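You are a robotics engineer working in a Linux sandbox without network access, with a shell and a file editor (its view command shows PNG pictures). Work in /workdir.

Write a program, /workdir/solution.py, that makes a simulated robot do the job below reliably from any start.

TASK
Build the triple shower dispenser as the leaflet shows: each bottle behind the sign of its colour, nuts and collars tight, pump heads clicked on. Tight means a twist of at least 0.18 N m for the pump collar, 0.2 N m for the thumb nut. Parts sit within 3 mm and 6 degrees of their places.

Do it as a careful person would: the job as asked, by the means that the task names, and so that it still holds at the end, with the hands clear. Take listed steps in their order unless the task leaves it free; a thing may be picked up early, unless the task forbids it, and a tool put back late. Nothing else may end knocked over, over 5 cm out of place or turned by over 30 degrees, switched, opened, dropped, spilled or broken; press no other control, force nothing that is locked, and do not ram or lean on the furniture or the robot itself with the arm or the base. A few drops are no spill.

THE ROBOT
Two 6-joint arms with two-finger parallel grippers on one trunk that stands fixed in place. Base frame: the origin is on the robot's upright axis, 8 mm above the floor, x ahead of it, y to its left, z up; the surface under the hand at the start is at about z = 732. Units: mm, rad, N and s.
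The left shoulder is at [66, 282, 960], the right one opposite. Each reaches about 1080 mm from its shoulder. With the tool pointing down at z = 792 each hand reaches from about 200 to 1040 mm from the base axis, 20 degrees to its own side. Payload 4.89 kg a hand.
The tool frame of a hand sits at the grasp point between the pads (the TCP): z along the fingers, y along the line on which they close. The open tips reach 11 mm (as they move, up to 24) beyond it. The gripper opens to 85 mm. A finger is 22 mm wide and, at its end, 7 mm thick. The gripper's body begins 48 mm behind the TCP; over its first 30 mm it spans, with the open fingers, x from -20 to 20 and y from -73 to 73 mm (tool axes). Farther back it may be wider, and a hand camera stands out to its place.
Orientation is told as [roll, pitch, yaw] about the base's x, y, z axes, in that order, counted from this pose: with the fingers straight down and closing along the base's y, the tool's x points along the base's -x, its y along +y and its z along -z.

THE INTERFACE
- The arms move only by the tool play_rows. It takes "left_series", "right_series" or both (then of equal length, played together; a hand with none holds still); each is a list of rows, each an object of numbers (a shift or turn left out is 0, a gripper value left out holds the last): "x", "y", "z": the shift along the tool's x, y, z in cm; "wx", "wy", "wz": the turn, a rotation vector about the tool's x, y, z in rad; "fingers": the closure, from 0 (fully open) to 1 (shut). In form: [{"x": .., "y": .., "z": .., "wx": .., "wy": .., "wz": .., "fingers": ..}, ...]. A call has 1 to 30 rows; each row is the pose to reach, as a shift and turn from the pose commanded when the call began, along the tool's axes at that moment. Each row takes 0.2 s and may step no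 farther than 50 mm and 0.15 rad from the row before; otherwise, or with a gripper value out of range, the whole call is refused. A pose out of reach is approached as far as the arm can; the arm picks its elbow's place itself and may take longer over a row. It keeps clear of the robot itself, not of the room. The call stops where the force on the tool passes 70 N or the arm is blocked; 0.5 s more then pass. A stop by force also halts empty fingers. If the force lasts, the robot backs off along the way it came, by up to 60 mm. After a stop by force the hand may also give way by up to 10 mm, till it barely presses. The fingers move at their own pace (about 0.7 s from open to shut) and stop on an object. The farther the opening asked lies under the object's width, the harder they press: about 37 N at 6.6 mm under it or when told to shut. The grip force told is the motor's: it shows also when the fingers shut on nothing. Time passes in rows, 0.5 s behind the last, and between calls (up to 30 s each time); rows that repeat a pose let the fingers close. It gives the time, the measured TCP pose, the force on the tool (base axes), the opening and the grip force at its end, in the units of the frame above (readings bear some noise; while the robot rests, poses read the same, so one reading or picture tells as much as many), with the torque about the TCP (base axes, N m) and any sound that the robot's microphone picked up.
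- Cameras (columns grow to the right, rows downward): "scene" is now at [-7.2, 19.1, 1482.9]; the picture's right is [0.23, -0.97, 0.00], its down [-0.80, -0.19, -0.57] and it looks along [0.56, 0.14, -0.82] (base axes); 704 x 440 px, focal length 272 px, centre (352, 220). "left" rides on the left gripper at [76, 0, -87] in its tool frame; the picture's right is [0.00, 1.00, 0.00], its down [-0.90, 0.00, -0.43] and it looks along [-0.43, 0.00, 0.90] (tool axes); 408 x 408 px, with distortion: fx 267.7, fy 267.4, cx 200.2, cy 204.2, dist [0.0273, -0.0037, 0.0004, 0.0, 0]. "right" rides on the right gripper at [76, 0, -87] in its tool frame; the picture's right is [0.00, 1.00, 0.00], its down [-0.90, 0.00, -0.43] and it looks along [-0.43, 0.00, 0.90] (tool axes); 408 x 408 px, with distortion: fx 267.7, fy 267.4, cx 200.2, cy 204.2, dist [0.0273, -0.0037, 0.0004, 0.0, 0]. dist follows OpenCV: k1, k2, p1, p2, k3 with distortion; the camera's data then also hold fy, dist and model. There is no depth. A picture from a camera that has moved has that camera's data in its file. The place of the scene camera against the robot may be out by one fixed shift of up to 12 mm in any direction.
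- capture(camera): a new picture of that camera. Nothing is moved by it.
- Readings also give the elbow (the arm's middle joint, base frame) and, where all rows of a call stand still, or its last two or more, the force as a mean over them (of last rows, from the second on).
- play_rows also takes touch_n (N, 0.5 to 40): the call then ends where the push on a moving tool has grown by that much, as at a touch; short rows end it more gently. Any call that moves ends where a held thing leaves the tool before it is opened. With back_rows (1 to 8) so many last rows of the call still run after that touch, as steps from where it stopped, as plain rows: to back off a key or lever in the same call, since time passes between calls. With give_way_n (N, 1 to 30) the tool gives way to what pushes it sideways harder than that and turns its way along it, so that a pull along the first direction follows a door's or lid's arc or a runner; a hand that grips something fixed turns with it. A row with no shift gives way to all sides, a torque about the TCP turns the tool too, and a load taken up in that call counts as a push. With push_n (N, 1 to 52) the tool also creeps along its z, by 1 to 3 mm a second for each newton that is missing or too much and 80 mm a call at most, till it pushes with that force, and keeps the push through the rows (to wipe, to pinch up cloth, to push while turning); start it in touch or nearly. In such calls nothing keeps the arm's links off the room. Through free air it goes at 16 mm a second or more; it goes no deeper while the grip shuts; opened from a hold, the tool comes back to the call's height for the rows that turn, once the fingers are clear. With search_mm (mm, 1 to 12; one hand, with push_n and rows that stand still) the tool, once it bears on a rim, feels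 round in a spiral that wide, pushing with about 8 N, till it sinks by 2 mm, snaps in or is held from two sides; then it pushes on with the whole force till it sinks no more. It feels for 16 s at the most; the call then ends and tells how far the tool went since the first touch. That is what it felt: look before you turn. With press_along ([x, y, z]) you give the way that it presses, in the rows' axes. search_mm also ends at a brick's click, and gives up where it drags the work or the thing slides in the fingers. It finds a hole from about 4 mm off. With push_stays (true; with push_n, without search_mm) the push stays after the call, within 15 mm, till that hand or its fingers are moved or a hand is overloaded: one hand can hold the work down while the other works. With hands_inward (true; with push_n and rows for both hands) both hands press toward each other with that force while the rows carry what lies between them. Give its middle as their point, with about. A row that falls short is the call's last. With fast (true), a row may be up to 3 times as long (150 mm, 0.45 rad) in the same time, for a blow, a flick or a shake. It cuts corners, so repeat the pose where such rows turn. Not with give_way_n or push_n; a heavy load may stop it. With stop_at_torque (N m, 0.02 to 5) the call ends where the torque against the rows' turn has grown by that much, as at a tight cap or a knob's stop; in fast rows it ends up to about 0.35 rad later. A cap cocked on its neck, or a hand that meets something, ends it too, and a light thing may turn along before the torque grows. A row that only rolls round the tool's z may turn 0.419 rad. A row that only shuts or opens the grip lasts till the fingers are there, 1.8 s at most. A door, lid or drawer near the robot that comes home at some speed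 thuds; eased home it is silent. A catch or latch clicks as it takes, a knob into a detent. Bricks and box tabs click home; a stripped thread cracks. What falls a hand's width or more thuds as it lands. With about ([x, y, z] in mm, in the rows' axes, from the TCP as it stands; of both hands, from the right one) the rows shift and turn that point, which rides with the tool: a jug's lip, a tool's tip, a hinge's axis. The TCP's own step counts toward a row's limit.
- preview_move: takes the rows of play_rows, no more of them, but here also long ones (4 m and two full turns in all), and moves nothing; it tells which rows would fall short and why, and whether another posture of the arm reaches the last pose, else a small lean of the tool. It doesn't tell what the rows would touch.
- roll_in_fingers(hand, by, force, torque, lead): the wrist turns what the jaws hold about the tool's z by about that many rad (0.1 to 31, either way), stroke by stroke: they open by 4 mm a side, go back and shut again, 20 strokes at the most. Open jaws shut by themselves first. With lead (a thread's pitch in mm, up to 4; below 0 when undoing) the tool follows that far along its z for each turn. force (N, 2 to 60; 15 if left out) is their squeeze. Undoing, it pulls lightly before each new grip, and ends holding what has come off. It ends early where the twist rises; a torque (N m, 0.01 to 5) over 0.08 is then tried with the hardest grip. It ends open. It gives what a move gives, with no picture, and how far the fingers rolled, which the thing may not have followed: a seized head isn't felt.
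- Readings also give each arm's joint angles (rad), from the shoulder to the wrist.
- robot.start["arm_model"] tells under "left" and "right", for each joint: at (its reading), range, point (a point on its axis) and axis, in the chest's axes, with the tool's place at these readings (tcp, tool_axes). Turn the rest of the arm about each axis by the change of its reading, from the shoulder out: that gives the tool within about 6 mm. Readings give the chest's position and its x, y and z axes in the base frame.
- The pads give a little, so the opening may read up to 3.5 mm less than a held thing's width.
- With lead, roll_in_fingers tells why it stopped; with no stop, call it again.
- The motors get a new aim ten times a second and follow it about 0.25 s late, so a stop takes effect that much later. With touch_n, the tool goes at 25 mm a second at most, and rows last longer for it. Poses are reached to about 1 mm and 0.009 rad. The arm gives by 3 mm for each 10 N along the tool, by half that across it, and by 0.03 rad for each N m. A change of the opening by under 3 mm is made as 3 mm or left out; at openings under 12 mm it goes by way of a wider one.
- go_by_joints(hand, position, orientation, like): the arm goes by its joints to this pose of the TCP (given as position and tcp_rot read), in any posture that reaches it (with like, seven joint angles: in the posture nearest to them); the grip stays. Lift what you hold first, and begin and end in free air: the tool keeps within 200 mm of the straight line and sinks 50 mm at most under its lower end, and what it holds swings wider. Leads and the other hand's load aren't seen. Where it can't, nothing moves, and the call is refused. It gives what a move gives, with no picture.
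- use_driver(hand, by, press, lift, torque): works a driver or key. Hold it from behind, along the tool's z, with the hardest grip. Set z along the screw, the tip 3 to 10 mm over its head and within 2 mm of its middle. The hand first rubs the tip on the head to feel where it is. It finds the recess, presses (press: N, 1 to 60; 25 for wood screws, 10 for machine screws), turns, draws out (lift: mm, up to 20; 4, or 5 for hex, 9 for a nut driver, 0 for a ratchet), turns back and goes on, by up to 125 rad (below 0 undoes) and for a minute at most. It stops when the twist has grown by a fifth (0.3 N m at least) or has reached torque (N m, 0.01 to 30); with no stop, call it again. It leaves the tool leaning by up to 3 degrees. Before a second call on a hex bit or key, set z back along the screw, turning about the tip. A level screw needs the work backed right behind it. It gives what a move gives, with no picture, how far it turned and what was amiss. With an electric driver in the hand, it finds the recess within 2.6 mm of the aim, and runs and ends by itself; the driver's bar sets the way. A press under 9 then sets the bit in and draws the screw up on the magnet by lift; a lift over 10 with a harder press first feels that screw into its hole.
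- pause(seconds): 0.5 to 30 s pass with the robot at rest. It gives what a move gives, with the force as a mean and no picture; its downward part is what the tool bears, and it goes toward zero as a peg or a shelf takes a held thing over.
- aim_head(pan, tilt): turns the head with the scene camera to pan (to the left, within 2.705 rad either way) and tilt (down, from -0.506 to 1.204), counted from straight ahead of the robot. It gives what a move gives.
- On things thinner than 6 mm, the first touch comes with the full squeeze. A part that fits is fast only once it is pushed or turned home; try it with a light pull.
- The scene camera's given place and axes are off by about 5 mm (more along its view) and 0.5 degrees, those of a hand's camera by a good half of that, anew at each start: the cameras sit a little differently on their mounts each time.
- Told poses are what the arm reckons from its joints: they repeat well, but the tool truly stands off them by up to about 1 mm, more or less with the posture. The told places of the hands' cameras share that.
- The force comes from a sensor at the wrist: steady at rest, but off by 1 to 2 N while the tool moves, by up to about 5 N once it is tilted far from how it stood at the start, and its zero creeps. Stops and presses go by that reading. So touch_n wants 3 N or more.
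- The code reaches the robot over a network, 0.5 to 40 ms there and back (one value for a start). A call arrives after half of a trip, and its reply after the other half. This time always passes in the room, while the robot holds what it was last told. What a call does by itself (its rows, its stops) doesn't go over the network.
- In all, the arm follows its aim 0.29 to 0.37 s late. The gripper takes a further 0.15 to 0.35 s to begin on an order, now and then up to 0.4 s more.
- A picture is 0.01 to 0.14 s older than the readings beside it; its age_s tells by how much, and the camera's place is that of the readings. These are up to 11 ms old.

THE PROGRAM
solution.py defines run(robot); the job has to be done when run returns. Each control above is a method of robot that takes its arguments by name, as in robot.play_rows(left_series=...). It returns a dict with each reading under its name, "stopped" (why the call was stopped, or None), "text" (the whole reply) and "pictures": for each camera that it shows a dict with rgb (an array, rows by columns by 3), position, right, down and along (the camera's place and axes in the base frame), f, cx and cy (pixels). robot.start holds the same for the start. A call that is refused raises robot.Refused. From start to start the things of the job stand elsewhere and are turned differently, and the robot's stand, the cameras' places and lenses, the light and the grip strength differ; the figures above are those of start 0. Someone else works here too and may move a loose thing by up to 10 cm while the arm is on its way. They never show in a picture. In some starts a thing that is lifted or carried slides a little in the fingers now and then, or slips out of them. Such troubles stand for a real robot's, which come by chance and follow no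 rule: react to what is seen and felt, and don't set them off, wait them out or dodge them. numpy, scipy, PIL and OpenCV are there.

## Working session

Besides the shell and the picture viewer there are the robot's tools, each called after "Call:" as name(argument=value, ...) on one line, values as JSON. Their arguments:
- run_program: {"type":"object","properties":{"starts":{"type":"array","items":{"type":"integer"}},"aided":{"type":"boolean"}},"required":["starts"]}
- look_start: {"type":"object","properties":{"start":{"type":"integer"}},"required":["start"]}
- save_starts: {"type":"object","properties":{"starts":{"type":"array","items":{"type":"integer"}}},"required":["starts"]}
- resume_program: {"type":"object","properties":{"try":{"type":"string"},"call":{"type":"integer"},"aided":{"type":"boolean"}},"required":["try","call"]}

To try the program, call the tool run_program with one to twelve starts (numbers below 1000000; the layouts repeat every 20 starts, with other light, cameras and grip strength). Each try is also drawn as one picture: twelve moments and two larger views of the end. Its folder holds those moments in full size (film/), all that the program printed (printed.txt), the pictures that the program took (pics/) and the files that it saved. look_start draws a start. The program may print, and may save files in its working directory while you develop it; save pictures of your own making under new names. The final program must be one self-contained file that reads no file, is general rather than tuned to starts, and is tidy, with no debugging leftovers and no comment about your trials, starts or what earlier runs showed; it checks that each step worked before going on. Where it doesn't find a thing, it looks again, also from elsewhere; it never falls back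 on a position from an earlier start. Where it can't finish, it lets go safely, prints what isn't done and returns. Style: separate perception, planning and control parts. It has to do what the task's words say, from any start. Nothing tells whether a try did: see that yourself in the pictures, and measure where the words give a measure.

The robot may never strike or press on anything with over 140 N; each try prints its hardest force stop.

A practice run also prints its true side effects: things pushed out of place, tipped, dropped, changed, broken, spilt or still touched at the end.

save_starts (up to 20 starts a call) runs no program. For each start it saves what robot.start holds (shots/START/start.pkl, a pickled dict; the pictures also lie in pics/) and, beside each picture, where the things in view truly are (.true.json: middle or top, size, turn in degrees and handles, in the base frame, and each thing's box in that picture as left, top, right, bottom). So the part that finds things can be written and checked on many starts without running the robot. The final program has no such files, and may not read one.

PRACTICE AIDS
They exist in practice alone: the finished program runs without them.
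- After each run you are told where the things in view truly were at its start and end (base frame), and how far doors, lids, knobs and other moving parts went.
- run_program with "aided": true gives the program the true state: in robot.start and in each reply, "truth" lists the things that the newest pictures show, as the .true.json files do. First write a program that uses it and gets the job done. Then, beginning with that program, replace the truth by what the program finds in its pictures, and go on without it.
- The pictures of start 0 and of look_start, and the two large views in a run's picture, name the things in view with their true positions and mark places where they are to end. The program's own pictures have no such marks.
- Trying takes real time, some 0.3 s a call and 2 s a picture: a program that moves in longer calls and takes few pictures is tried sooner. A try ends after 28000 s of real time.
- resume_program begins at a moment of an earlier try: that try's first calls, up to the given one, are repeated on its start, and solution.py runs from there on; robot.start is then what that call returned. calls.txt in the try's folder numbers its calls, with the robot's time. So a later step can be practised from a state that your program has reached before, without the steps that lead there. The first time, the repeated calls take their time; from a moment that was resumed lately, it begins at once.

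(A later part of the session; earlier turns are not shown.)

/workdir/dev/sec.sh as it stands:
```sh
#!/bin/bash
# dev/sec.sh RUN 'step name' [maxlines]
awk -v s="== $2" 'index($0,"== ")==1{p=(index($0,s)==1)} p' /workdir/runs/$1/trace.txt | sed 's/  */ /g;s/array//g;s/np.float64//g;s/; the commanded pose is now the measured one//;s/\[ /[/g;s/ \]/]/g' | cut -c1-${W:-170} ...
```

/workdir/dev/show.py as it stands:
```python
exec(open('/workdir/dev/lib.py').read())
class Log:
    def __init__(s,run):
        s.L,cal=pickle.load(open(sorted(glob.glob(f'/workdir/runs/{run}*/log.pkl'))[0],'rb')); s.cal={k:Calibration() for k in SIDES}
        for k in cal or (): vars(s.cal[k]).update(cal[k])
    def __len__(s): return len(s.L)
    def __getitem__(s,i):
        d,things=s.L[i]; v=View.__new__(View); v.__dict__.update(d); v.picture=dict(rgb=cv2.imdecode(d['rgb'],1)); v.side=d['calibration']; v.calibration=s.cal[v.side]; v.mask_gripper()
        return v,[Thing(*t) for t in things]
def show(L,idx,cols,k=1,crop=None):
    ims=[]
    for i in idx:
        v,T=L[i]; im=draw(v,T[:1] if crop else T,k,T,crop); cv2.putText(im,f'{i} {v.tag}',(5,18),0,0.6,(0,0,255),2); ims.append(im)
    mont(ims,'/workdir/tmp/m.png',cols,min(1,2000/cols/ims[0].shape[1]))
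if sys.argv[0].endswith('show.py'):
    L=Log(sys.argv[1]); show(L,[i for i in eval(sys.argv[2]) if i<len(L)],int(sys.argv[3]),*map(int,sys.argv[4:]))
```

```bash
cd /workdir && cat src/60_plan.py && cat dev/x_tight.py && cat dev/state.py && cat dev/troute.py && cat dev/base.py
```

```text
class Scene:
    """The table and all that is known to be on it."""

    def __init__(self, things):
        self.things, self.fitted, self.tried_grips = things, {}, []
        self.stand, self.leaflet = self.all("stand")[0], self.all("leaflet")[0]
        self.level = self.stand.position[2]
        self.area = ConvexHull([thing.position[:2] for thing in things]).equations

    def all(self, kind):
        return [thing for thing in self.things if thing.kind == kind]

    def loose(self, kind, colour):
        return [thing for thing in self.all(kind) if thing.colour == colour and thing not in self.fitted.values()]

    def besides(self, thing):
        return [other for other in self.things if other is not thing]

    def with_arm(self, reach, tool, opening):
        """The scene with a hand and its arm in it, for the other arm to keep clear of."""
        ball = np.vstack([ring(np.cos(angle), np.sin(angle), count=8) for angle in (-1.2, -0.4, 0.4, 1.2)])
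        ball, joints = 0.9 * LIMB_RADIUS * ball, reach.limbs(tool)[[0, 2, 6, -1]]
        limbs = Shape([np.vstack([ball + start, ball + end]) for start, end in itertools.pairwise(joints)], step=30.0)
        scene = copy.copy(self)
        scene.things = self.things + [hand(tool, opening), Thing("arm", np.eye(4), 1.0, shape=limbs)]
        return scene

    def on_board(self, part):
        return part.kind == "head" and part.frame[2, 2] > 0.98 and 5 < part.position[2] - self.level < 16

    def strays(self, thing):
        """Whether a thing lies well outside the kit's place, where the room's own things may be taken for it."""
        return (self.area @ (*thing.pivot[:2], 1)).max() > 130

    def tries_near(self, thing):
        return sum(thing.distance_to(grip[None, :3, 3], 30.0) < 25 for grip in self.tried_grips)

    def tries_like(self, tools):
        """How often each tool pose, or one much like it, has been tried in this step."""
        return sum(ramp(length(tools[..., :3, 3] - grip[:3, 3]), 40, 10)
                   * ramp((tools * grip)[..., :3, :3].sum((-1, -2)), 2.3, 3) for grip in self.tried_grips)

    def move_stand(self, frame):
        (move, spin), about = difference(self.stand.frame, frame), self.stand.position
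        for thing in (self.stand, *self.fitted.values()):
            thing.frame = nudged(thing.frame, move, spin, about)

    def clearance(self, body, ignore=(), cap=20.0):
        gaps = [body.gap(thing, cap + 10) - 10 if thing.kind == "leaflet" else body.gap(thing, cap)
                for thing in self.things if thing not in ignore]
        return min(gaps + [cap, body.heights[0] - self.level + 1])

    def arm_clearance(self, reach, tool, opening, ignore=(), cap=20.0):
        """The clearance of a hand and its arm; below zero where the pose is out of reach."""
        if reach.room(tool) < 3:
            return -100.0
        limbs = reach.limbs(tool)
        lowest = limbs[:, 2].min() - self.level
        near = [thing for thing in self.things if lowest < 280 or thing.kind in ("leaflet", "hand", "arm")]
        to_wall = self.leaflet.position[0] + 190 - limbs[:, 0].max()
        free = min(lowest, to_wall, *(thing.distance_to(limbs, cap + LIMB_RADIUS) for thing in near))
        return min(free - LIMB_RADIUS, self.clearance(hand(tool, opening), ignore, cap))

    def lift_height(self, part, frame):
        """How far a part has to rise from a frame to come clear of what it rests in."""
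        below = [thing for thing in self.besides(part) if part.at(frame).gap(thing) < 1.5]
        heights = (h for h in range(10, 130, 10) if all(part.at(raised(frame, h)).gap(thing) > 3 for thing in below))
        return max(next(heights, 130) + 10, 30)


def parking_pose(side):
    sign = 1 if side == "left" else -1
    return tool_pose((380, 700 * sign, 1140), 0.8 * sign)


def survey_poses(side, attempt):
    """High poses from which a hand sees its half of the table; they differ from one attempt to the next."""
    outer, inner = (500, 200) if side == "left" else (-400, -100)
    yaw = (0, 0.7, -0.7)[attempt % 3]
    return [camera_pose(np.array([x, y - 120 * yaw, 1220]), 0, yaw, 0.26)
            for x, y in ((380, outer), (680, outer), (680, inner), (380, inner))]


def calibration_poses(reach, stand):
    """Poses over the stand that differ in the wrist's roll."""
    out = unit((stand.position - reach.base) * (1, 1, 0))
    poses = [tool_pose(stand.position, bearing(out), np.cross(-UP, out) * lean) @ shift(z=-250)
             for lean in np.arange(0, 1, 0.05)]
    tool = next((tool for tool in poses if reach.room(tool) > 15), poses[-1])
    return [tool @ turn(2, reach.posture(tool)[1] - roll) for roll in np.linspace(-2.5, 2.5, 5)]


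def plan_path(scene, reach, start, end, opening, load=None):
    """A free way between two tool poses. An empty hand goes high; a load goes slowly and no higher than need be."""
    def clearance(tool):
        free = scene.arm_clearance(reach, tool, opening, [load])
        return min(free, scene.clearance(load.at(tool @ inverse(start) @ load.frame), [load])) if load else free

    def over(tool, height, pull):
        toward = (reach.base + (480, -0.2 * reach.base[1], 0) - tool[:3, 3]) * (1, 1, 0)
        return nudged(tool, unit(toward) * min(pull, length(toward)) + UP * (height - tool[2, 3]))

    def climbing_late(level_leg):
        heights = [start[2, 3] + max(scene.level + 40 - load.heights[0], 0)]
        for tool in level_leg:
            heights.append(next((height for height in np.arange(heights[-1], tool[2, 3], 10)
                                 if clearance(over(tool, height, 0)) >= 20), tool[2, 3]))
        heights = np.array(heights[1:])
        return [over(tool, max(heights[i:] - 20 * np.arange(-1, len(heights) - i - 1).clip(0)), 0)
                for i, tool in enumerate(level_leg)]

    lowest, distance = max(start[2, 3], end[2, 3]), length(end[:2, 3] - start[:2, 3])
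    cruise = scene.level + (start[2, 3] - load.heights[0] + 40 if load else 25 + min(160, distance))
    needed = [18, np.clip(clearance(start) - 1, -20, 8), np.clip(clearance(end) - 1, 0, 8)]
    options = itertools.product((0, 50, 120, 300), lowest + np.arange(0, 360, 20))
    for pull, height in sorted(options, key=lambda option: option[0] + abs(option[1] - cruise)):
        corners = [start, over(start, height, pull), over(end, height, pull), end]
        if min(map(reach.room, corners[1:])) >= 3 and all(
                clearance(tool) >= least for i, least in zip((1, 0, 2), needed)
                for tool in reach.sweep(*corners[i:i + 2], 20.0)):
            if load and not pull:
                corners[1:3] = climbing_late(corners[1:2] + reach.sweep(*corners[1:3], 20.0))[:-1] + corners[2:3]
            return [tool for a, b in zip(corners, corners[1:]) if not np.allclose(a, b, atol=1e-3)
                    for tool in reach.sweep(a, b, 30.0 if load else 40.0)]
    return None


def final_descent(scene, path, bottom):
    """The index from which a path only sinks among the things on the table, till its lowest point is at the bottom."""
    heights = np.array([tool[2, 3] for tool in path])
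    sinking = (np.diff(heights, prepend=np.inf) < -0.5) & (heights - heights[-1:] + bottom < scene.level + TALLEST)
    return len(path) - np.cumprod(sinking[::-1]).sum()


def plan_opening(scene, reach, tool, opening):
    """The nearest pose, on a free way straight behind or above a tool pose, where the hand has room to open wide."""
    for direction in (-tool[:3, 2], UP):
        for there in (nudged(tool, way * direction) for way in range(0, 120, 8)):
            if scene.arm_clearance(reach, there, FULL_OPENING) > 6:
                return there
            if scene.arm_clearance(reach, there, opening) < MARGIN:
                break
    return None


def plan_view(scene, reach, target, distance, yaw, tilt=0.4):
    """A free tool pose whose camera looks at the target, as near as may be to the wished direction."""
    options = itertools.product(np.arange(-8, 8) * PI / 8, (-0.3, 0, 0.25, 0.5, 0.75), (0, 40, 90, 160))
    for swing, lean, back in sorted(options, key=lambda o: abs(o[0]) + 2 * abs(o[1]) + o[2] / 70):
        tool = camera_pose(target, distance + back, yaw + swing, tilt + lean)
        if reach.room(tool) > 20 and tool[2, 2] < -0.6 and scene.arm_clearance(reach, tool, FULL_OPENING, cap=30) >= 30:
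            return tool
    return None


ROUND = np.arange(ANY_TURN) * 2 * PI / ANY_TURN
ACROSS, ALONG, ON_END = np.array([0, PI]), np.array([0.5 * PI, 1.5 * PI]), None
STEEP, ANY_TILT = np.arange(-45, 46, 15), np.arange(-105, 106, 15)
SLANTED = np.array([-60, -45, -30, 30, 45, 60])
BESIDE_SPOUT, NEAR_SPOUT = np.r_[ALONG - 0.45, ALONG + 0.45], np.r_[ACROSS - 0.55, ACROSS + 0.55]
# Where a part may be pinched: a point, turns about the part's axis, tilts (degrees), the width there,
# how far the tips reach beyond the point, and a cost.
PINCHES = {
    "tray": [((x, y, 15), ACROSS, STEEP, 2.8, 6, abs(x) / 40) for x in (0, -45, 45) for y in (-14.5, 14.5)]
    + [((x, 0, 11), ACROSS, STEEP, 31.8, 6, 3) for x in (-45, 0, 45)]
    + [((x, 0, 10), turns, (0, 180), width, 2, 3) for x in (-45, 0, 45)
       for turns, width in ((ACROSS, 31), (ON_END, 20))],
    "sign": [((0, 0, 22), ACROSS, STEEP, 4, 7, 0), ((0, 0, 14), ALONG, (-90, 90), 49.8, 0.5, 3),
             ((0, 0, 4), ALONG, (-45, 45), 49.8, -10.3, 3), ((0, 0, 9), ALONG, (-60, 60), 49.8, -5.8, 3),
             ((0, 0, 6), ACROSS, STEEP + 180, 4, 7, 4), ((19, 0, 14), (0,), STEEP + 90, 4, 7, 4),
             ((-19, 0, 14), (0,), STEEP - 90, 4, 7, 4), ((0, 0, 14), ALONG, range(0, 360, 15), 49.8, 0.5, 5)]
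    + [((x, 0, 14), ON_END, range(0, 360, 15), 28, 0.5, 4) for x in (0, -18, 18)],
    "bottle": [((0, 0, 106), ROUND, ANY_TILT, 24.6, 13, 0)]
    + [((0, 0, z), ROUND[::6], ANY_TILT, 49.4, 12, 2) for z in (70, 50)],
    "stand": [((x, ROW_Y, 92), ROUND, SLANTED, 14.5, 9, 0) for x in (-POST_X, POST_X)],
    "bar": [((x, 0, 2.5), ACROSS, STEEP, 43.4, 6, abs(x) / 15) for x in (0, -33, 33)]
    + [((x, y, 2.5), ON_END, (0, 180), 5, 6, 4) for x in (-33, 33) for y in (-14, 14)],
    "nut": [((0, 0, 10.5), ROUND, ANY_TILT, 26, 6.5, 0), ((0, 0, 13), ROUND, SLANTED, 26, 5, 1),
            ((0, 0, 3), ROUND, SLANTED + 180, 26, 5, 1)],
    "collar": [((0, 0, 10), ROUND, ANY_TILT, 31.8, 6.5, 0), ((0, 0, 16), ROUND, SLANTED, 31.8, 9, 1),
               ((0, 0, 1), ROUND, SLANTED + 180, 31.8, 9, 1)],
    "insert": [((0, 0, 111), ROUND, (-15, 0, 15), 15.3, 5.5, 0), ((0, 0, 129), ROUND, ANY_TILT, 7.9, 6, 2),
               ((0, 0, 101.7), ROUND, ANY_TILT, 24.1, 5.5, 4), ((0, 0, 87), ROUND, (-90, 90), 14, 5.5, 3)],
    "head": [((0, 0, 19.5), ALONG, ANY_TILT, 23.6, 9, 0), ((0, 0, 19.5), BESIDE_SPOUT, ANY_TILT, 23.6, 9, 1),
             ((0, 0, 19.5), ALONG, (180,), 23.6, 2.5, 2), ((0, 0, 25), NEAR_SPOUT, SLANTED, 23.6, 4.9, 3),
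             ((0, 0, 19.5), NEAR_SPOUT, np.r_[SLANTED, SLANTED + 180, -90, 90], 23.6, 2.1, 3),
             ((0, 0, 5), ROUND, np.r_[SLANTED, 0] + 180, 18.4, 6, 3), ((0, 0, -3), ROUND, SLANTED + 180, 18.4, 9, 4)],
}
PLAY, HOVER, MARGIN, SIDE_STEP = 11.0, 45.0, 1.2, 100


class Grasp:
    """A pose of the tool in a part's frame."""

    def __init__(self, part, frame, width, cost):
        self.part, self.frame, self.width, self.cost = part, frame, width, cost
        self.opening = width + PLAY

    def sound(self):
        """Whether the shut hand meets the part with the faces of its pads alone."""
        return self.part.kind == "tray" or hand(self.frame, self.width + 2).gap(self.part) > 0


@functools.cache
def grasps(kind, scale):
    part, found = Thing(kind, np.eye(4), scale), []
    for point, turns, tilts, width, bite, cost in PINCHES[kind]:
        attitudes = [turn(0, angle) for angle in ALONG] if turns is ON_END else [turn(2, angle) for angle in turns]
        shortenings = (0, 1.2, 2.5, 5)[:2 + (bite > 2) + (bite > 5)]
        for attitude, tilt, shorter in itertools.product(attitudes, np.radians(tilts), shortenings):
            frame = (pose(np.array(point) * scale) @ attitude @ turn(1, tilt) @ TOOL_DOWN
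                     @ shift(z=bite - shorter - tip_depth(width * scale)))
            found.append(Grasp(part, frame, width * scale, cost + 0.5 * shorter))
    return found


class Move(NamedTuple):
    """A way to take a part to a goal, with the straight lift at its start and the straight descent at its end."""
    arm: object
    grasp: Grasp
    goal: np.ndarray
    lift: float
    descent: float
    final: bool = True


def plan_move(scene, arms, part, frame, goals, descent, margin, goal_costs=0.0, coaxial=False):
    """The easiest move that takes a part from a frame to one of the goals, if there is any."""
    def free(arm, grasp, tool):
        return grasp.sound and all(scene.arm_clearance(arm.reach, tool @ shift(z=-back), grasp.opening, [part]) > margin
                                   for back in (0, 15, 30, HOVER))

    def cost(arm, tools, widths, rise):
        tips = tools[..., 2, 3] + tools[..., 2, 2] * tip_depth(widths) - 11 * abs(tools[..., 2, 0]) - (
            widths / 2 + 7) * abs(tools[..., 2, 1])
        costs = [arm.reach.cost(poses) for poses in (tools, raised(tools, rise), tools @ shift(z=-HOVER))]
        return np.where(tips > scene.level + 0.5, np.max(costs, axis=0) + scene.tries_like(tools), np.inf)

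    lift, goals = scene.lift_height(part, frame), np.array(goals)
    options = [grasp for grasp in grasps(part.kind, part.scale) if not coaxial or grasp.frame[2, 2] < -0.999]
    tools, widths = frame @ np.array([grasp.frame for grasp in options]), np.array([grasp.width for grasp in options])
    starts = [(grasp.cost + first, arm, grasp) for arm in arms
              for grasp, first in zip(options, cost(arm, tools, widths, lift))]
    best, least = None, np.inf
    for first, arm, grasp in sorted(starts, key=lambda start: start[0]):
        if first >= least:
            break
        totals = first + goal_costs + cost(arm, goals @ grasp.frame, grasp.width, descent + 15)
        order = np.argsort(totals)[:(totals < least).sum()]
        if len(order) and free(arm, grasp, frame @ grasp.frame):
            index = next((index for index in order if free(arm, grasp, goals[index] @ grasp.frame)), None)
            if index is not None:
                best, least = Move(arm, grasp, goals[index], lift, descent), totals[index]
    return best


class Step:
    """A step of the leaflet: a part and its place in the stand.

    The part comes straight down from the entry height and may be stopped at the landing height, both counted from
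    its place. Where it has a host, it is centred on that earlier part.
    """

    def __init__(self, kind, place, entry, landing=0.0, colour=None, host=None):
        self.kind, self.place, self.entry, self.landing = kind, place, entry, landing
        self.colour, self.host = colour, host

    def __str__(self):
        side = ("left ", "middle ", "right ")[1 + int(np.sign(self.place[0]))]
        return (f"{self.colour} " if self.colour else "" if self.kind in ("tray", "bar") else side) + self.kind

    def goals(self, scene):
        frame = scene.stand.place(*self.place)
        if self.host:
            host = scene.fitted[self.host]
            frame[:2, 3] = host.to_base(host.shape.corners.max(0) * UP)[:2]
        return alike(self.kind, frame)

    def goal_near(self, scene, frame):
        return min(self.goals(scene), key=lambda goal: length(difference(goal, frame)[1]))

    def goal_turned_like(self, scene, frame):
        goal = self.goals(scene)[0]
        return goal @ turn(2, bearing((inverse(goal) @ frame)[:3, 0]))

    def likely_frames(self, scene):
        """Where a part that was let go over its place may have stayed."""
        return [raised(self.goals(scene)[0], height) for height in {0, 0.8 * self.landing}]

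    def holds(self, scene, part, fastened=True):
        """Whether the part is at its place. Till it is fastened it may be as high as its landing, turned any way."""
        move, spin = difference(self.goal_near(scene, part.frame), part.frame)
        rise = 0.0 if fastened else self.landing
        tilted = part.frame[2, 2] < np.cos(np.radians(10 if rise else 6))
        turned = not rise and SYMMETRY[part.kind] != ANY_TURN and abs(spin[2]) > np.radians(3.5)
        return length(move - UP * np.clip(move[2], 0, rise)) < 3 and not tilted and not turned


def leaflet_steps():
    columns = list(zip((-PITCH, 0, PITCH), COLOUR_ORDER))
    tray = Step("tray", (0, TRAY_Y, PLATE), 9)
    signs = [Step("sign", (x, SIGN_Y, PLATE), 9, colour=colour) for x, colour in columns]
    bottles = [Step("bottle", (x, ROW_Y, PLATE), 24, colour=colour) for x, colour in columns]
    bar = Step("bar", (0, ROW_Y, POST_SHOULDER), 25)
    nuts = [Step("nut", (x, ROW_Y, POST_SHOULDER + BAR_TOP), 16, 9.8) for x in (-POST_X, POST_X)]
    inserts = [Step("insert", (*step.place[:2], PLATE + BOTTLE_TOP - FLANGE), 101, host=step) for step in bottles]
    collars = [Step("collar", (*step.place[:2], 116.2), 45, 8.3, host=step) for step in bottles]
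    heads = [Step("head", (*step.place[:2], 149.8), 13, 8.3, host=step) for step in collars]
    return [tray, *signs, *bottles, bar, *nuts, *inserts, *collars, *heads]


# The torque (N m) to which a part is tightened, and its thread's lead.
THREADS = {"nut": (0.3, 1.2), "collar": (0.27, 3.0)}


def plan_fitting(scene, arms, part, frame, step, margin=MARGIN):
    """The easiest move that takes a part from a frame straight to its place in the stand."""
    keep_face = np.array([0, 4]) if step.kind == "sign" else 0.0
    return plan_move(scene, arms, part, frame, step.goals(scene), step.entry * part.scale, margin,
                     goal_costs=keep_face, coaxial=step.kind in THREADS)


def plan_twist(scene, arm, head):
    """Tool poses that turn a gripped head to and fro on its stem, as far as there is room."""
    def turned(angle):
        return nudged(arm.aim, spin=angle * UP, about=head.position)

    def free(angle):
        return scene.arm_clearance(arm.reach, turned(angle), arm.opening, [head]) > 0

    back, forth = ([0, *itertools.takewhile(free, way * np.linspace(0.05, 0.5, 10))][-1] for way in (-1, 1))
    swing = np.sin(np.arange(1, 28).clip(0, 24) * PI / 12)
    return [turned(angle) for angle in np.interp(swing, (-1, 0, 1), (back, 0, forth))]


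def tips_on(point, yaw, lean):
    """The tool pose that has the lowest edge of the shut finger tips on a point."""
    tool = tool_pose(point, yaw, lean)
    return tool @ shift(*(9, 5) * np.clip(15 * tool[2, :2], -1, 1), -tip_depth(0))


def plan_hold_down(scene, arm, board, head):
    """The easiest tool pose in which shut fingers hold the board down beside its pegs, while a head is pulled off."""
    def free(tool):
        way_in = [tool @ shift(z=-back) for back in range(0, SIDE_STEP + 1, 20)]
        return all(hand(there, 0).gap(pegs) > 4 and scene.arm_clearance(arm.reach, there, 0, [board]) > 4
                   for there in way_in) and plan_path(scene, arm.reach, arm.aim, way_in[-1], 0)

    pegs, tools, costs = Thing("pegs", board.frame, board.scale), [], []
    spots = [(x, y, 10) for x in (-79, -60, -30, 0, 30, 60, 79) for y in (-25, 0, 25)
             if abs(x - board.to_local(head.position)[0]) > 40]
    for spot, heading, tilt, side in itertools.product(spots, ROUND[::2], (0.5, 0.7, 0.9, 1.1), ROUND[::6]):
        lean = tilt * np.array([np.sin(heading), -np.cos(heading), 0])
        tools.append(tips_on(board.to_base(spot), heading + side, lean))
        costs.append((abs(spot[0]) > 70) + 0.5 * (abs(spot[1]) > 20))
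    costs = costs + arm.reach.cost(np.array(tools)) + scene.tries_like(np.array(tools))
    return next((tools[index] for index in np.argsort(costs) if costs[index] < np.inf and free(tools[index])), None)


def plan_press(scene, arm, head):
    """The easiest tool pose in which shut fingers press on the middle of a head's top."""
    top = head.to_base(head.shape.corners.max(0) * UP)
    lean = np.cross(-UP, unit((top - arm.reach.base) * (1, 1, 0)))
    yaws = lean_and_yaw(arm.aim)[1], *ROUND
    tools = [tips_on(top, yaw, lean * tilt) for yaw in yaws for tilt in np.arange(0, 0.6, 0.1)]
    return min(tools, key=lambda tool: arm.reach.cost(raised(tool, HOVER)) + 0.15 * length(difference(arm.aim, tool)[1])
               + 10 * (scene.leaflet.gap(hand(tool, FULL_OPENING)) < 15))


def plan_pull(scene, arms):
    """Where a post is too far off for a nut to be screwed on: the least slide of the stand that brings it in reach."""
    def room(frame):
        tops = stand.at(frame).to_base([(x, ROW_Y, POST_TOP) for x in (-POST_X, POST_X)])
        return min(max(arm.reach.room(tool_pose(top + (HOVER + 12) * UP)) for arm in arms) for top in tops)

    def free(frame):
        return all(stand.at(frame).gap(thing) > min(stand.gap(thing) - 1, 8) for thing in scene.besides(stand))

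    stand = scene.stand
    if room(stand.frame) > 12:
        return None
    slides = itertools.product(range(0, 41, 5), ROUND[::2], np.radians(np.arange(-20, 21, 4)))
    frames = [nudged(stand.frame, (way * np.cos(heading), way * np.sin(heading), 0), angle * UP)
              for way, heading, angle in sorted(slides, key=lambda slide: slide[0] + 100 * abs(slide[2]))]
    for wanted in (28, 18, 10):
        for frame in frames:
            if room(frame) > wanted and free(frame):
                move = plan_move(scene, arms, stand, stand.frame, [frame], 0, MARGIN)
                if move:
                    return move
    return None


def free_spots(scene, part, count):
    """Places on the bare table, among the kit and handy for both arms, with room round them for a part."""
    def room(spot):
        column = np.array([(*spot, scene.level + height) for height in (4, 60, 110)])
        return min(thing.distance_to(column, wanted) for thing in scene.besides(part))

    wanted = part.shape.radius * part.scale + 55
    spots = np.array(list(itertools.product(range(330, 900, 30), range(-420, 450, 30))), float)
    spots = spots[(spots @ scene.area[:, :2].T + scene.area[:, 2]).max(1) < 0]
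    spots = spots[np.argsort([length(spot - (520, 0)) - 12 * room(spot) for spot in spots])]
    chosen = []
    while len(spots) and len(chosen) < count:
        chosen.append(spots[0])
        spots = spots[length(spots - spots[0]) > 120]
    return chosen


def plan_route(scene, arms, part, step):
    """The first of the fewest moves that take a part to its place; between them it is put on the table and taken anew.

    Where no such moves lead on, it is let go on a free spot, tipped toward upright if may be, to settle by itself.
    """
    def onward(frame, stops, margin=MARGIN):
        if not stops:
            return plan_fitting(scene, arms, part, frame, step, margin)
        goals = [goal for stop in stops for goal in alike(part.kind, stop)]
        move = plan_move(scene, arms, part, frame, goals, 10, margin)
        return move and move._replace(final=False)

    def put_down(downs, height=0.0):
        frames = [shift(*spot) @ turn(2, yaw) @ part.resting(down, scene.level + height).frame
                  for spot in spots for down in downs for yaw in ROUND[::3]]
        return [frame for frame in frames if all(part.at(frame).gap(thing) > 8 for thing in scene.besides(part))]

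    move, stops = onward(part.frame, []), []
    if move:
        return move
    spots = free_spots(scene, part, 3)
    frames = put_down([down for down, height in RESTS[part.kind] if height == 0])
    while not move:
        leads_on = [onward(frame, stops) is not None for frame in frames]
        stops, frames = ([frame for frame, good in zip(frames, leads_on) if good == wanted] for wanted in (True, False))
        stops = [stop for stop in stops if length(stop[:3, 3] - part.position) > 20
                 or all(abs(stop - frame)[:3, :3].max() > 0.2 for frame in alike(part.kind, part.frame))]
        if not stops:
            break
        move = onward(part.frame, stops)
    down = -part.frame[2, :3]
    tipped = [turn(np.argmax(part.shape.half[:2]), angle)[:3, :3] @ down for angle in (-1.0, 1.0)]
    tipped = [other for other in tipped if other[2] < down[2] - 0.3]
    for margin, stops in itertools.product((MARGIN, -2.0), (put_down(tipped, 10), put_down([down]))):
        move = move or onward(part.frame, stops, margin)
    return move



_run0=_run
def _run(robot):
    _run0(robot); b=D.b; sc=b.scene
    for step,part in sc.fitted.items():
        if step.kind in THREADS:
            sc.tried_grips=[]; move=plan_fitting(sc,b.arms,part,part.frame,step)
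            if not move: T('@',step,'no grasp'); continue
            arm=move.arm; tool=part.frame@move.grasp.frame
            arm.fingers(move.grasp.opening); b.go(arm,tool@shift(z=-HOVER)); q0=arm.reply[arm.side+'_torque'][2]; b.grip(arm,part,move.grasp); arm.load=None; t0=arm.tool; o=[]
            for k in range(12):
                arm.play([arm.aim@turn(2,0.015)]); arm.rest(); q=arm.reply[arm.side+'_torque'][2]-q0; o.append('%.1f:%.2f'%(np.degrees(-difference(t0,arm.tool)[1][2]),q))
                if q>0.21: break
            T('@',step,*o); b.withdraw(arm)
    [b.park(a) for a in b.arms]

# ---- restore a logged scene (dev)
def load_state(robot,steps,run,view,first):
    L,cal=pickle.load(open(f'/workdir/runs/{run}/log.pkl','rb')); b=Builder(robot); b.scene=sc=Scene([Thing(*t) for t in L[view][1]])
    sc.area=Scene([Thing(*t) for t in [e for e in L if e[1]][0][1]]).area
    for s in steps[:[str(s) for s in steps].index(first)]: sc.fitted[s]=min(sc.all(s.kind),key=lambda t:length(t.position-s.goals(sc)[0][:3,3]))
    for a in b.arms: vars(a.calibration).update(cal[a.side]); a.doubt=POSE_SCATTER
    D.b=b; return b
def judge(r): pass
# usage: troute.py RUN view step : plan the route for the focus thing of that view
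import sys; args=sys.argv[1:]; sys.argv=['x']; __name__='x'
exec(open('/workdir/dev/tplan.py').read()); exec(open('/workdir/dev/show.py').read().split('\n',1)[1])
L=Log(args[0]); v,T=L[int(args[1])]; n=int(args[0].split('start')[1])%20; _,arms=load(n); sc=Scene(T); st=leaflet_steps()
si=[str(s) for s in st].index(args[2])
for s in st[:si]: sc.fitted[s]=min(sc.all(s.kind),key=lambda t:length(t.position-s.goals(sc)[0][:3,3]))
tl=lambda t:np.degrees(np.arccos(-t[2,2].clip(-1,1)))
for p in sc.loose(st[si].kind,st[si].colour):
    print(p.position-[0,0,sc.level],180-tl(p.frame))
    for k in range(5):
        t0=time.time(); m=plan_route(sc,arms,p,st[si])
        if not m: print('  none'); break
        print('  ',m.arm.side,'w%.0f %.0f>%.0f up %.0f'%(m.grasp.width,tl(p.frame@m.grasp.frame),tl(m.goal@m.grasp.frame),180-tl(m.goal)),m.goal[:3,3],'t%.0f'%(time.time()-t0)); p.frame=m.goal
        if m.final: break
    sc.things.remove(p)
import sys; args=sys.argv[1:]; sys.argv=['x']; __name__='x'
exec(open('/workdir/dev/tplan.py').read()); exec(open('/workdir/dev/show.py').read().split('\n',1)[1])
def state(run,i,step=None):
    L=Log(run); v,T=L[i]; n=int(run.split('start')[1])%20; _,arms=load(n); sc=Scene(T); st=leaflet_steps()
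    if step:
        si=[str(s) for s in st].index(step)
        for s in st[:si]: sc.fitted[s]=min(sc.all(s.kind),key=lambda t:length(t.position-s.goals(sc)[0][:3,3]))
        st=st[si]
    return L,v,T,sc,arms,st
```

```bash
cd /workdir && W=170 dev/sec.sh 050_start237 'middle insert' 70; cat dev/multi.py | head -30; cat dev/hook.py
```

```text
== middle insert view 111 call 643 t 1414 real 2354
 pick right at [692.8 -319.3 7.9] up 0 cost 0.0 tilt 0 lift 110 
 sight [-0. -0.5 0.] [0. 0. 0.] like 0.84 0.82
 held 13.7/14.2 t1437.5
 ~ t1447.3 stopped in row 15 (right hand): the held thing left the tool | heard thud open 0.0 [645.5 -63.6 1010.] [0.2 0.4 -0.8]
 !! the insert slipped out of the fingers in travel [view 114 call 661] 
 > middle insert: the insert slipped out of the fingers
 stand 0.77 [0.1 0.1 0.] [0. 0. 0.]
 search insert [('0.44', ([619.2, 76.9, 25.4]), 0)]
 search insert [('0.73', ([722.1, 102.2, 16.5]), 84)]
 search insert [('0.41', ([524. , -183.5, 1.4]), 84)]
 search rack [('0.82', ([684.8, -269.3, 0.]), 0)]
 search insert [('0.43', ([621.7, 78.8, 26.5]), 0)]
 search insert [('0.49', ([621.4, 76.3, 22.5]), 1)]
 pick left at [722.1 102.2 16.5] up 85 cost 5.5 tilt 90 lift 30 RELAY
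 sight [-0.2 0. -0.4] [-0. -0. -0.] like 0.70 0.72
 !! the fingers met something on the way to the insert in grip [view 133 call 743] 
 > middle insert: the fingers met something on the way to the insert
 stand 0.76 [0.1 0. 0.] [0. 0. -0.]
 search insert [('0.63', ([722.1, 103. , 16.]), 84)]
 search insert [('0.63', ([722.1, 103.4, 17.9]), 85)]
 search insert [('0.67', ([724.1, 104.5, 14.8]), 84)]
 search rack [('0.83', ([684.9, -268.7, 0.]), 0)]
 search insert [('0.75', ([721.8, 102.9, 16.]), 84)]
 search insert [('0.52', ([859.8, -123.8, 2.7]), 66)]
 pick left at [724.1 104.5 14.8] up 85 cost 4.6 tilt 75 lift 30 RELAY
 sight [-1.9 -2.5 1.4] [0. 0. 0.6] like 0.67 0.68
 !! the fingers met something on the way to the insert in grip [view 152 call 823] 
 > middle insert: the fingers met something on the way to the insert
 stand 0.75 [-0.2 -0.1 0.] [0. 0. 0.]
 search insert [('0.66', ([722.1, 102.8, 16.2]), 84)]
 search insert [('0.66', ([722.7, 103.1, 15.6]), 85)]
 search insert [('0.59', ([723.9, 106.9, 12.5]), 84)]
 search rack [('0.77', ([684.8, -268.9, 0.]), 0)]
 search insert [('0.73', ([722.4, 102.5, 16.5]), 84)]
 search insert [('0.56', ([726.4, 99.8, 32.2]), 92)]
 pick left at [722.1 102.8 16.2] up 85 cost 5.5 tilt 90 lift 30 RELAY
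 sight [-0. 0.1 0.] [-0. -0. -0.1] like 0.68 0.69
 !! the fingers met something on the way to the insert in grip [view 171 call 903] 
 > middle insert: the fingers met something on the way to the insert
 stand 0.77 [-0. 0.2 0.] [0. 0. -0.]
 search insert [('0.69', ([720.7, 103.3, 16.2]), 84)]
 search insert [('0.69', ([720.7, 103.2, 15.9]), 84)]
 search insert [('0.66', ([722.6, 103.3, 16.2]), 84)]
 search rack [('0.81', ([684.8, -268.9, 0.]), 0)]
 search insert [('0.77', ([720.8, 103.2, 16.2]), 84)]
 search insert [('0.54', ([728.8, 96.2, 37.7]), 93)]
 pick left at [720.7 103.3 16.2] up 85 cost 4.0 tilt 75 lift 30 RELAY
 sight [0.3 -1.5 0.] [-0. -0. -0.6] like 0.74 0.75
 !! the fingers met something on the way to the insert in grip [view 190 call 983] 
 > middle insert: the fingers met something on the way to the insert
 stand 0.75 [0. -0.1 0.] [0. 0. 0.]
 search insert [('0.70', ([720.3, 103.1, 15.8]), 84)]
 search insert [('0.69', ([719.9, 103.1, 14.7]), 83)]
 search insert [('0.67', ([722.6, 108.2, 12.6]), 84)]
 search rack [('0.82', ([685. , -268.7, 0.]), 0)]
 search insert [('0.76', ([720.5, 103.2, 16.2]), 84)]
 search insert [('0.54', ([858.2, -124.9, 6.]), 68)]
 pick left at [720.3 103.1 15.8] up 85 cost 4.0 tilt 75 lift 30 RELAY
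 sight [0.4 -1.2 0.9] [-0. -0. -0.5] like 0.72 0.73
 !! the fingers met something on the way to the insert in grip [view 209 call 1064] 
 > middle insert: the fingers met something on the way to the insert
 stand 0.74 [-0.1 -0. 0.] [0. 0. -0.]
 search insert [('0.72', ([720.4, 103. , 15.7]), 84)]
 search insert [('0.71', ([720.3, 102.9, 14.9]), 84)]
 search insert [('0.70', ([721.9, 102.1, 16.6]), 84)]
 search rack [('0.78', ([684.8, -268.9, 0.]), 0)]
 search insert [('0.74', ([721. , 103. , 16.6]), 84)]
 search insert [('0.50', ([729.1, 95.7, 20.9]), 86)]
 pick left at [720.4 103. 15.7] up 85 cost 4.0 tilt 75 lift 30 RELAY
import sys; args=sys.argv[1:]; sys.argv=['x']
exec(open('/workdir/dev/show.py').read())
# usage: multi.py "run:i,j run:k" cols k crop
ims=[]; k=int(args[2]); crop=int(args[3]) if len(args)>3 else None
for spec in args[0].split():
    r,idx=spec.split(':'); L=Log(r+'/..'*0 if False else r)
    for i in eval('['+idx+']'):
        v,T=L[i]; im=draw(v,T[:1] if crop else T,k,T,crop); cv2.putText(im,f'{r[-7:]} {i} {v.tag}',(5,18),0,0.6,(0,0,255),2); ims.append(im)
cols=int(args[1]); mont(ims,'/workdir/tmp/m.png',cols,min(1,1800/cols/ims[0].shape[1]))


# ---------------- dev hooks
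import pickle,time,traceback,sys
np.set_printoptions(suppress=True,precision=1,linewidth=200)
class D: log=[]; tr=open('trace.txt','w'); b=None; calls=0; t0=time.time(); truth={}; stack=[]; t=0; focus=None
_print=print
def T(*a): _print(*a,file=D.tr,flush=True)
def print(x): T('  >',x); x.startswith(('The','Stop')) and _print(x[:70])
def dd(a,b):
    m,s=difference(a,b); return '%s %s'%(m,np.degrees(s))
def snap(): return [(t.kind,t.frame.copy(),t.scale,t.colour) for t in ([D.focus] if D.focus else [])+[t for t in (D.b.scene.things if D.b and D.b.scene else []) if t is not D.focus]]
def wrap_(cls,name,before=None,after=None):
    if not hasattr(cls,name): return
    f=getattr(cls,name)
    def g(*a,**k):
        c=before(*a,**k) if before else None
        if cls is Builder: D.stack.append(name)
        try: r=f(*a,**k)
        except Exception as e:
            if not getattr(e,'told',0): e.told=1; T('  !! %s in %s [view %d call %d]'%(str(e)[:200],name,len(D.log),D.calls),'' if isinstance(e,Trouble) else traceback.format_exc())
            raise
        finally:
            if cls is Builder: D.stack.pop()
        if after: after(c,r,*a,**k)
        return r
    setattr(cls,name,g)
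def _read(c,r,s,reply):
    D.calls+=1; D.t=reply['t']; s.reply=reply; s.heard=str(reply.get('heard',''))
    if s.heard or (s.stopped and "row's line" not in s.stopped): T('    ~ t%.1f'%D.t,s.stopped[:120],'| heard',s.heard,'open',s.opening,s.told[:3,3],s.force)
wrap_(Arm,'read',after=_read)
def _look(c,v,s):
    D.calls+=1; d=dict(v.__dict__); d['rgb']=cv2.imencode('.jpg',v.rgb.astype(np.uint8),[1,96,cv2.IMWRITE_JPEG_SAMPLING_FACTOR,0x111111])[1]; d['clear']=d['picture']=None
    d['calibration']=s.side; d['tag']=([x for x in D.stack if x not in('travel',)] or ['?'])[-1]; d['truth']=D.truth; d['call']=D.calls; D.log.append((d,snap()))
wrap_(Arm,'look',after=_look)
wrap_(Arm,'roll',lambda s,*a,**k:s.tool,lambda c,r,s,*a,**k:T('    roll',a[0],s.reply.get('fingers rolled'),s.reply.get('strokes'),dd(c,s.tool)))
wrap_(Arm,'push_down',lambda s,*a,**k:s.tool,lambda c,r,s,*a,**k:T('    push',(a[0],),'twist' if a[1:] and a[1] else '',k,dd(c,s.tool),s.force))
def _do(s,step,*a): D.b=s; T('==',step,'view',len(D.log),'call',D.calls,'t %.0f real %.0f'%(D.t,time.time()-D.t0))
wrap_(Builder,'do',_do)
for n in 'explore find sight insert screw press travel recover set_down withdraw pull_stand locate_stand lift inspect'.split(): wrap_(Builder,n)
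def _pick(s,part,m):
    D.focus=part; T('  pick',m.arm.side,'at',part.position-[0,0,s.scene.level],'up %.0f'%np.degrees(np.arccos(part.frame[2,2].clip(-1,1))),'cost',m.grasp.cost,'tilt %.0f'%np.degrees(np.arccos(-m.grasp.frame[2,2].clip(-1,1))),'lift',m.lift,'' if m.final else 'RELAY')
wrap_(Builder,'plan',after=lambda c,r,s,part,step:_pick(s,part,r))
wrap_(Builder,'grip',after=lambda c,r,s,arm,part,g:T('    held %.1f/%.1f t%.1f'%(arm.opening,g.width,D.t)))
def _sight(s,part,*a): return part.frame,len(D.log)
def _sighted(c,r,s,part,*a): T('    sight',dd(c[0],part.frame),'like',*['%.2f'%x for x in D.like[-2:]])
wrap_(Builder,'sight',_sight,_sighted)
_lk=likeness; D.like=[]
def likeness(*a): r=_lk(*a); D.like=D.like[-3:]+[r]; return r
_ft=fit
def fit(t,*a,**k): D.f0=t.frame; D.q=_ft(t,*a,**k); D.f1=t.frame; D.ft=t; return D.q
_se=search
def search(w,*a,**k):
    r=_se(w,*a,**k)
    if D.b and D.b.scene: T('    search',w,[('%.2f'%q,t.position-[0,0,D.b.scene.level],int(np.degrees(np.arccos(t.frame[2,2].clip(-1,1))))) for q,t in r[:1]])
    return r
_st=settle
def settle(t,*a):
    r=_st(t,*a)
    if D.stack[-1:]==['inspect']: T('== inspect',t,'%.2f'%r[0],dd(t.frame,r[1].frame))
    return r
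def tru(t,R=np.eye(3)):
    c=[u for u in D.truth if t.kind in u['name']]
    if not c: return ''
    u=min(c,key=lambda u:length(u['centre']-t.pivot)); return 'true %s'%(np.r_[(u['centre']-t.pivot)[:2],u['foot_top_z'][0]-t.heights[0]]@R)
def _hold(c,r,s,arm,*a):
    m=arm.hold@inverse(c)
    if arm.hold is not c: T('    hold SLID',a[1:],m[:3,3],np.degrees(difference(np.eye(4),m)[1]),'view',len(D.log)-1)
wrap_(Builder,'check_hold',lambda s,arm,*a:arm.hold,_hold)
wrap_(Builder,'track_stand',lambda s,*a:s.scene.stand.frame,lambda c,r,s,*a:T('    stand %.2f'%D.q,dd(c,s.scene.stand.frame)))
wrap_(Builder,'lower',after=lambda c,r,s,arm,goal,*a:T('    lower',dd(goal,arm.load.frame),arm.force))
_ver=Builder.verify
def verify(s,arm,step,part):
    try: return _ver(s,arm,step,part)
    finally: T('    verify %.2f'%D.like[-1],dd(step.goal_near(s.scene,part.frame),part.frame))
Builder.verify=verify; wrap_(Builder,'verify')
wrap_(Builder,'twist_off',lambda s,arm:arm.tool,lambda c,r,s,arm:T('    twist_off',dd(c,arm.tool),arm.force))
_sc=share_carried
def share_carried(*a): r=_sc(*a); T('    share %.2f'%r); return r
def judge(robot):
    b=D.b; st=b.scene.stand; arm=min(b.arms,key=lambda a:length(a.reach.base-st.position)); TT=[]
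    for yaw in (-0.9,0.6):
        b.go(arm,plan_view(b.scene,arm.reach,st.to_base([0,0,90]),330,yaw,0.6)); D.focus=None; arm.look()
        for t in robot.capture(camera=arm.side).get('truth',[]):
            if not any(u['name']==t['name'] and length(np.subtract(u['centre'],t['centre']))<5 for u in TT): TT.append(t)
    b.park(arm); pickle.dump(TT,open('truth.pkl','wb'))
_run=run
def run(robot):
    cap=robot.capture
    class R:
        def __getattr__(s,n): return getattr(robot,n)
        def capture(s,**k): r=cap(**k); D.truth=r.get('truth',[]); return r
    try:
        _run(R())
        if 'truth' in robot.start: judge(robot)
    except Exception: T(traceback.format_exc()); _print(traceback.format_exc()[-600:])
    T('END t %.0f real %.0f calls %d'%(D.t,time.time()-D.t0,D.calls))
    pickle.dump((D.log,{a.side:vars(a.calibration) for a in D.b.arms} if D.b else None),open('log.pkl','wb'))
```

```bash
cd /workdir && python3 dev/multi.py "050_start237:129,130,131,132,133,152" 3 1 && cat src/20_models.py
```

```text
# =============================================================================
# MODELS: the kit's parts at their nominal size (the true size is measured), and the gripper
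# =============================================================================
# The stand's frame lies on the table under its middle; its front, with the signs, is toward -y.
PLATE, PITCH, ROW_Y, TRAY_Y, SIGN_Y = 10.0, 66.0, 34.0, -26.2, -62.0
POST_X, POST_SHOULDER, POST_TOP = 122.0, 103.0, 123.5
FENCE_TOP, SLOT_TOP, POCKET_TOP = 11.5, 18.2, 33.1
BOTTLE_TOP, BAR_TOP, FLANGE, INSERT_TOP, PEG_HEIGHT = 118.0, 5.0, 100.7, 134.0, 12.0
COLOUR_ORDER = ("blue", "yellow", "green")


def shaft(rim, floor):
    """The space under and just over an opening."""
    return np.vstack([rim + 25 * UP, rim * (1, 1, 0) + floor * UP])


def tray_shape():
    body = np.vstack([rectangle(99.7, 15.9, 20, rounding=5), rectangle(99, 15, 0, rounding=5)])
    rim = rectangle(96.9, 13.1, 20, rounding=2)
    return Shape([body], [(rim, 1)], hollows=[shaft(rim, 2.5)])


def stand_shape():
    solids = [block(140, 71.8, 0, 8.2), block(103.8, 18.8, 7, FENCE_TOP, y=TRAY_Y)]
    marks = [(rectangle(102.2, 17.3, FENCE_TOP, y=TRAY_Y), 1)]
    for x in (-PITCH, 0, PITCH):
        solids += [block(30, 30, 7, POCKET_TOP, x, ROW_Y), block(28.6, 5.6, 7, SLOT_TOP, x, SIGN_Y)]
        marks += [(rectangle(26.7, 26.7, POCKET_TOP, x, ROW_Y), 1), (rectangle(26.1, 3.1, SLOT_TOP, x, SIGN_Y), 1)]
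    for x in (-POST_X, POST_X):
        solids += [lathe((7.25, 7), (7.25, POST_SHOULDER), x=x, y=ROW_Y),
                   lathe((3.6, POST_SHOULDER - 1), (3.6, POST_TOP), x=x, y=ROW_Y)]
    return Shape(solids, marks, 3.0, [shaft(rim, PLATE) for rim, _ in marks])


def bottle_shape():
    body = [rectangle(half, half, z, rounding=rounding) for half, z, rounding in
            ((22.5, 0, 5.8), (24.7, 2.2, 8), (24.7, 84, 8), (22.9, 87.1, 6.5), (19.5, 88.5, 2))]
    return Shape([np.vstack(body), lathe((12.3, 87), (12.3, BOTTLE_TOP - 0.2))], [(ring(9.2, BOTTLE_TOP - 0.2), 1)])


def bar_shape():
    holes = [(15.1, x) for x in (-PITCH, 0, PITCH)] + [(4.7, x) for x in (-POST_X, POST_X)]
    return Shape([block(137.9, 21.7, 0, BAR_TOP)],
                 [(ring(radius, z, x), sign) for radius, x in holes for z, sign in ((BAR_TOP, 1), (0, -1))])


SHAPES = {
    "stand": stand_shape(),
    "bottle": bottle_shape(),
    "bar": bar_shape(),
    "tray": tray_shape(),
    "sign": Shape([block(24.9, 2, 0, 28)], step=1.0),
    "nut": Shape([lathe((13, 5), (13, 16)), lathe((8, 0), (8, 6))], [(ring(4.15, 16), 1), (ring(4.15, 0), -1)], 1.0),
    "collar": Shape([lathe((15.9, 0), (15.9, 17))], [(ring(7.85, 17), 1), (ring(13, 0), -1)], 1.0),
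    "insert": Shape([lathe((12.05, FLANGE), (12.05, FLANGE + 2)), lathe((7.65, FLANGE + 1), (7.65, 116)),
                     lathe((3.95, 115), (3.95, INSERT_TOP)), lathe((2.3, 64), (7, 73), (7, FLANGE + 1)),
                     lathe((2.3, 0), (2.3, 65))], step=1.5),
    "head": Shape([lathe((11.8, 15.5), (11.8, 22.5), (10.8, 23.5)), lathe((9.2, 0), (9.2, 17)),
                   rod((0, -8, 18.4), (0, -46.4, 18.4), 3.1), rod((0, -44.9, 18.9), (0, -51, 11.6), 3.1)], step=1.0),
    "rack": Shape([block(89, 17, 97.7, 109.2), block(89, 32, 0, 5.8), *(block(4, 17, 5, 99, x) for x in (-85, 85))]),
    "holder": Shape([block(100, 20, 0, 5.8), block(100, 3.2, 4, 15, y=5.9), block(100, 3.2, 4, 15, y=-5.9)]),
    "board": Shape([block(86, 32, 0, 10)]),
    "pegs": Shape([lathe((4, 10), (4, 10 + PEG_HEIGHT), x=x, y=y) for x in (-60, 0, 60) for y in (-11, 11)]),
    "trestle": Shape([block(99, 6, 0, 5), block(5, 32, 0, 15, -99), block(5, 32, 0, 15, 99)]),
    "leaflet": Shape([np.vstack([rectangle(212, 2, 0), rectangle(212, 2, 272, y=140)])], step=8.0),
}

PAINT_OF = {"stand": "dark", "collar": "dark", "head": "dark", "pads": "dark", "nut": "yellow",
            "rack": "wood", "holder": "wood", "board": "wood", "trestle": "wood",
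            "tray": "pale", "bar": "pale", "insert": "pale", "leaflet": "pale"}
# In how many turns about its own axis a part looks the same.
ANY_TURN = 24
SYMMETRY = {"tray": 2, "sign": 2, "bottle": 4, "bar": 2, "head": 1,
            "nut": ANY_TURN, "insert": ANY_TURN, "collar": ANY_TURN}
# The fixtures in which parts wait, with their places there.
SEATS = {"sign": ("holder", [(x + dx, 0, 5.5) for x in (-68, 0, 68) for dx in (-7, 0, 7)]),
         "insert": ("rack", [(x, 0, 8.5) for x in (-55, 0, 55)])}
# The pairs of things of which one may reach into the other.
NESTED = ({"insert", "rack"}, {"insert", "bottle"}, {"insert", "bar"}, {"insert", "collar"}, {"insert", "head"},
          {"bar", "stand"}, {"bar", "bottle"}, {"bar", "trestle"}, {"head", "board"}, {"nut", "stand"},
          {"collar", "bottle"})
# How a part may rest: the direction of its own frame that points down, and the height of what bears it.
RESTS = {
    "tray": [(-UP, 0), ((0, 1, -0.045), 0), (UP, 0)],
    "sign": [(-UP, 5.5), ((0, 1, 0), 0), (-UP, 0)],
    "bottle": [(-UP, 0), ((1, 0, 0), 0)],
    "bar": [(-UP, 15.6), (-UP, 0)],
    "nut": [(-UP, 0), (UP, 0), ((1, 0, 0), 0)],
    "collar": [(-UP, 0), (UP, 0), ((1, 0, 0), 0)],
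    "insert": [((1, 0, -0.097), 0)],
    "head": [(-UP, 10.4), ((0, -0.38, -1), 10), ((0, -0.38, -1), 0), (UP, 0),
             ((1, -0.2, -0.17), 0), ((-1, -0.2, -0.17), 0)],
}


def alike(kind, frame):
    """The frames in which a part looks as it does in the given one."""
    return [frame @ turn(2, angle) for angle in np.linspace(0, 2 * PI, SYMMETRY.get(kind, 1), endpoint=False)]


class Thing:
    """A part or a fixture at its place."""

    def __init__(self, kind, frame, scale, colour=None, shape=None):
        self.kind, self.frame, self.scale, self.colour = kind, frame, scale, colour
        self.shape = shape or SHAPES[kind]

    def __str__(self):
        return f"{self.colour} {self.kind}" if self.colour in COLOUR_ORDER else self.kind

    def at(self, frame):
        return Thing(self.kind, frame, self.scale, self.colour, self.shape)

    @property
    def paint(self):
        return self.colour or PAINT_OF[self.kind]

    @property
    def position(self):
        return self.frame[:3, 3]

    @property
    def pivot(self):
        return self.to_base(self.shape.middle)

    @property
    def heights(self):
        """The heights of the lowest and the highest point."""
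        heights = self.shape.corners @ self.frame[2, :3] * self.scale + self.frame[2, 3]
        return heights.min(), heights.max()

    def to_base(self, points):
        return apply(self.frame, np.asarray(points) * self.scale)

    def to_local(self, points):
        return apply(inverse(self.frame), points) / self.scale

    def place(self, x=0.0, y=0.0, z=0.0):
        """The frame at a point of the model."""
        return self.frame @ pose(np.array([x, y, z]) * self.scale)

    def resting(self, down, height):
        """The thing over the origin, with that direction of its own down and its lowest point at the height."""
        thing = self.at(pose(axes=Rotation.align_vectors([-UP], [down])[0].as_matrix()))
        return self.at(shift(*-thing.pivot[:2], height - thing.heights[0]) @ thing.frame)

    def distance_to(self, points, cap=20.0):
        """The least distance to the points (below zero: one lies inside), where it is less than the cap."""
        local = self.to_local(points)
        local = local[(abs(local - self.shape.middle) < self.shape.half + cap).all(1)]
        return min(cap, self.shape.distances(local).min() * self.scale) if len(local) else cap

    def gap(self, other, cap=20.0):
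        beyond = np.maximum(abs(self.to_local(other.pivot) - self.shape.middle) - self.shape.half, 0)
        if length(beyond) * self.scale > other.shape.radius * other.scale + cap:
            return cap
        return min(a.distance_to(b.to_base(b.shape.sparse), cap) for a, b in ((self, other), (other, self)))

    def hides(self, eye, points):
        sight, to_middle = unit(points - eye), self.pivot - eye
        near = length(np.cross(sight, to_middle)) < self.shape.radius * self.scale
        if near.any():
            near[near] = self.shape.hides(self.to_local(eye), self.to_local((points - 1.5 * sight)[near]), 0.3)
        return near


def tip_depth(opening):
    """How far the finger tips reach beyond the TCP."""
    return np.sqrt(57.2 ** 2 - (opening / 2 - 5.6) ** 2) - 32.7


def fingers_and_palm(opening):
    """Convex solids in the tool frame."""
    half, tip = opening / 2, tip_depth(opening)
    finger = [block(11, 3.7, tip - 37, tip, y=half + 3.7),
              block(7.5, 3, tip - 40, tip - 6, y=half + 10),
              np.vstack([block(19.5, 6, tip - 48, tip - 38, y=half + 7.3), block(19.5, 6, -82, -76, y=12.7)]),
              np.vstack([block(14, 12, tip - 56, tip - 43, y=half + 20),
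                         block(14, 12, -74 - 0.4 * half, -62 - 0.4 * half, y=50 + 0.2 * half)])]
    palm = np.vstack([rectangle(15, 21, -48), rectangle(17, 42, -78)])
    return finger + [corners * (1, -1, 1) for corners in finger] + [palm]


@functools.cache
def hand_shape(opening):
    wrist = [block(17, 42, -101, -77), np.vstack([ring(42, z, count=12) for z in (-290, -100)])]
    camera = np.vstack([block(17, 16, -113, -83, x=76), block(4, 8, -124, -112, x=36)])
    return Shape(fingers_and_palm(opening) + wrist + [camera, block(12, 19, -118, -83, x=-41)], step=5.0)


def hand(tool, opening):
    return Thing("hand", tool, 1.0, shape=hand_shape(2 * round(opening / 2)))
```

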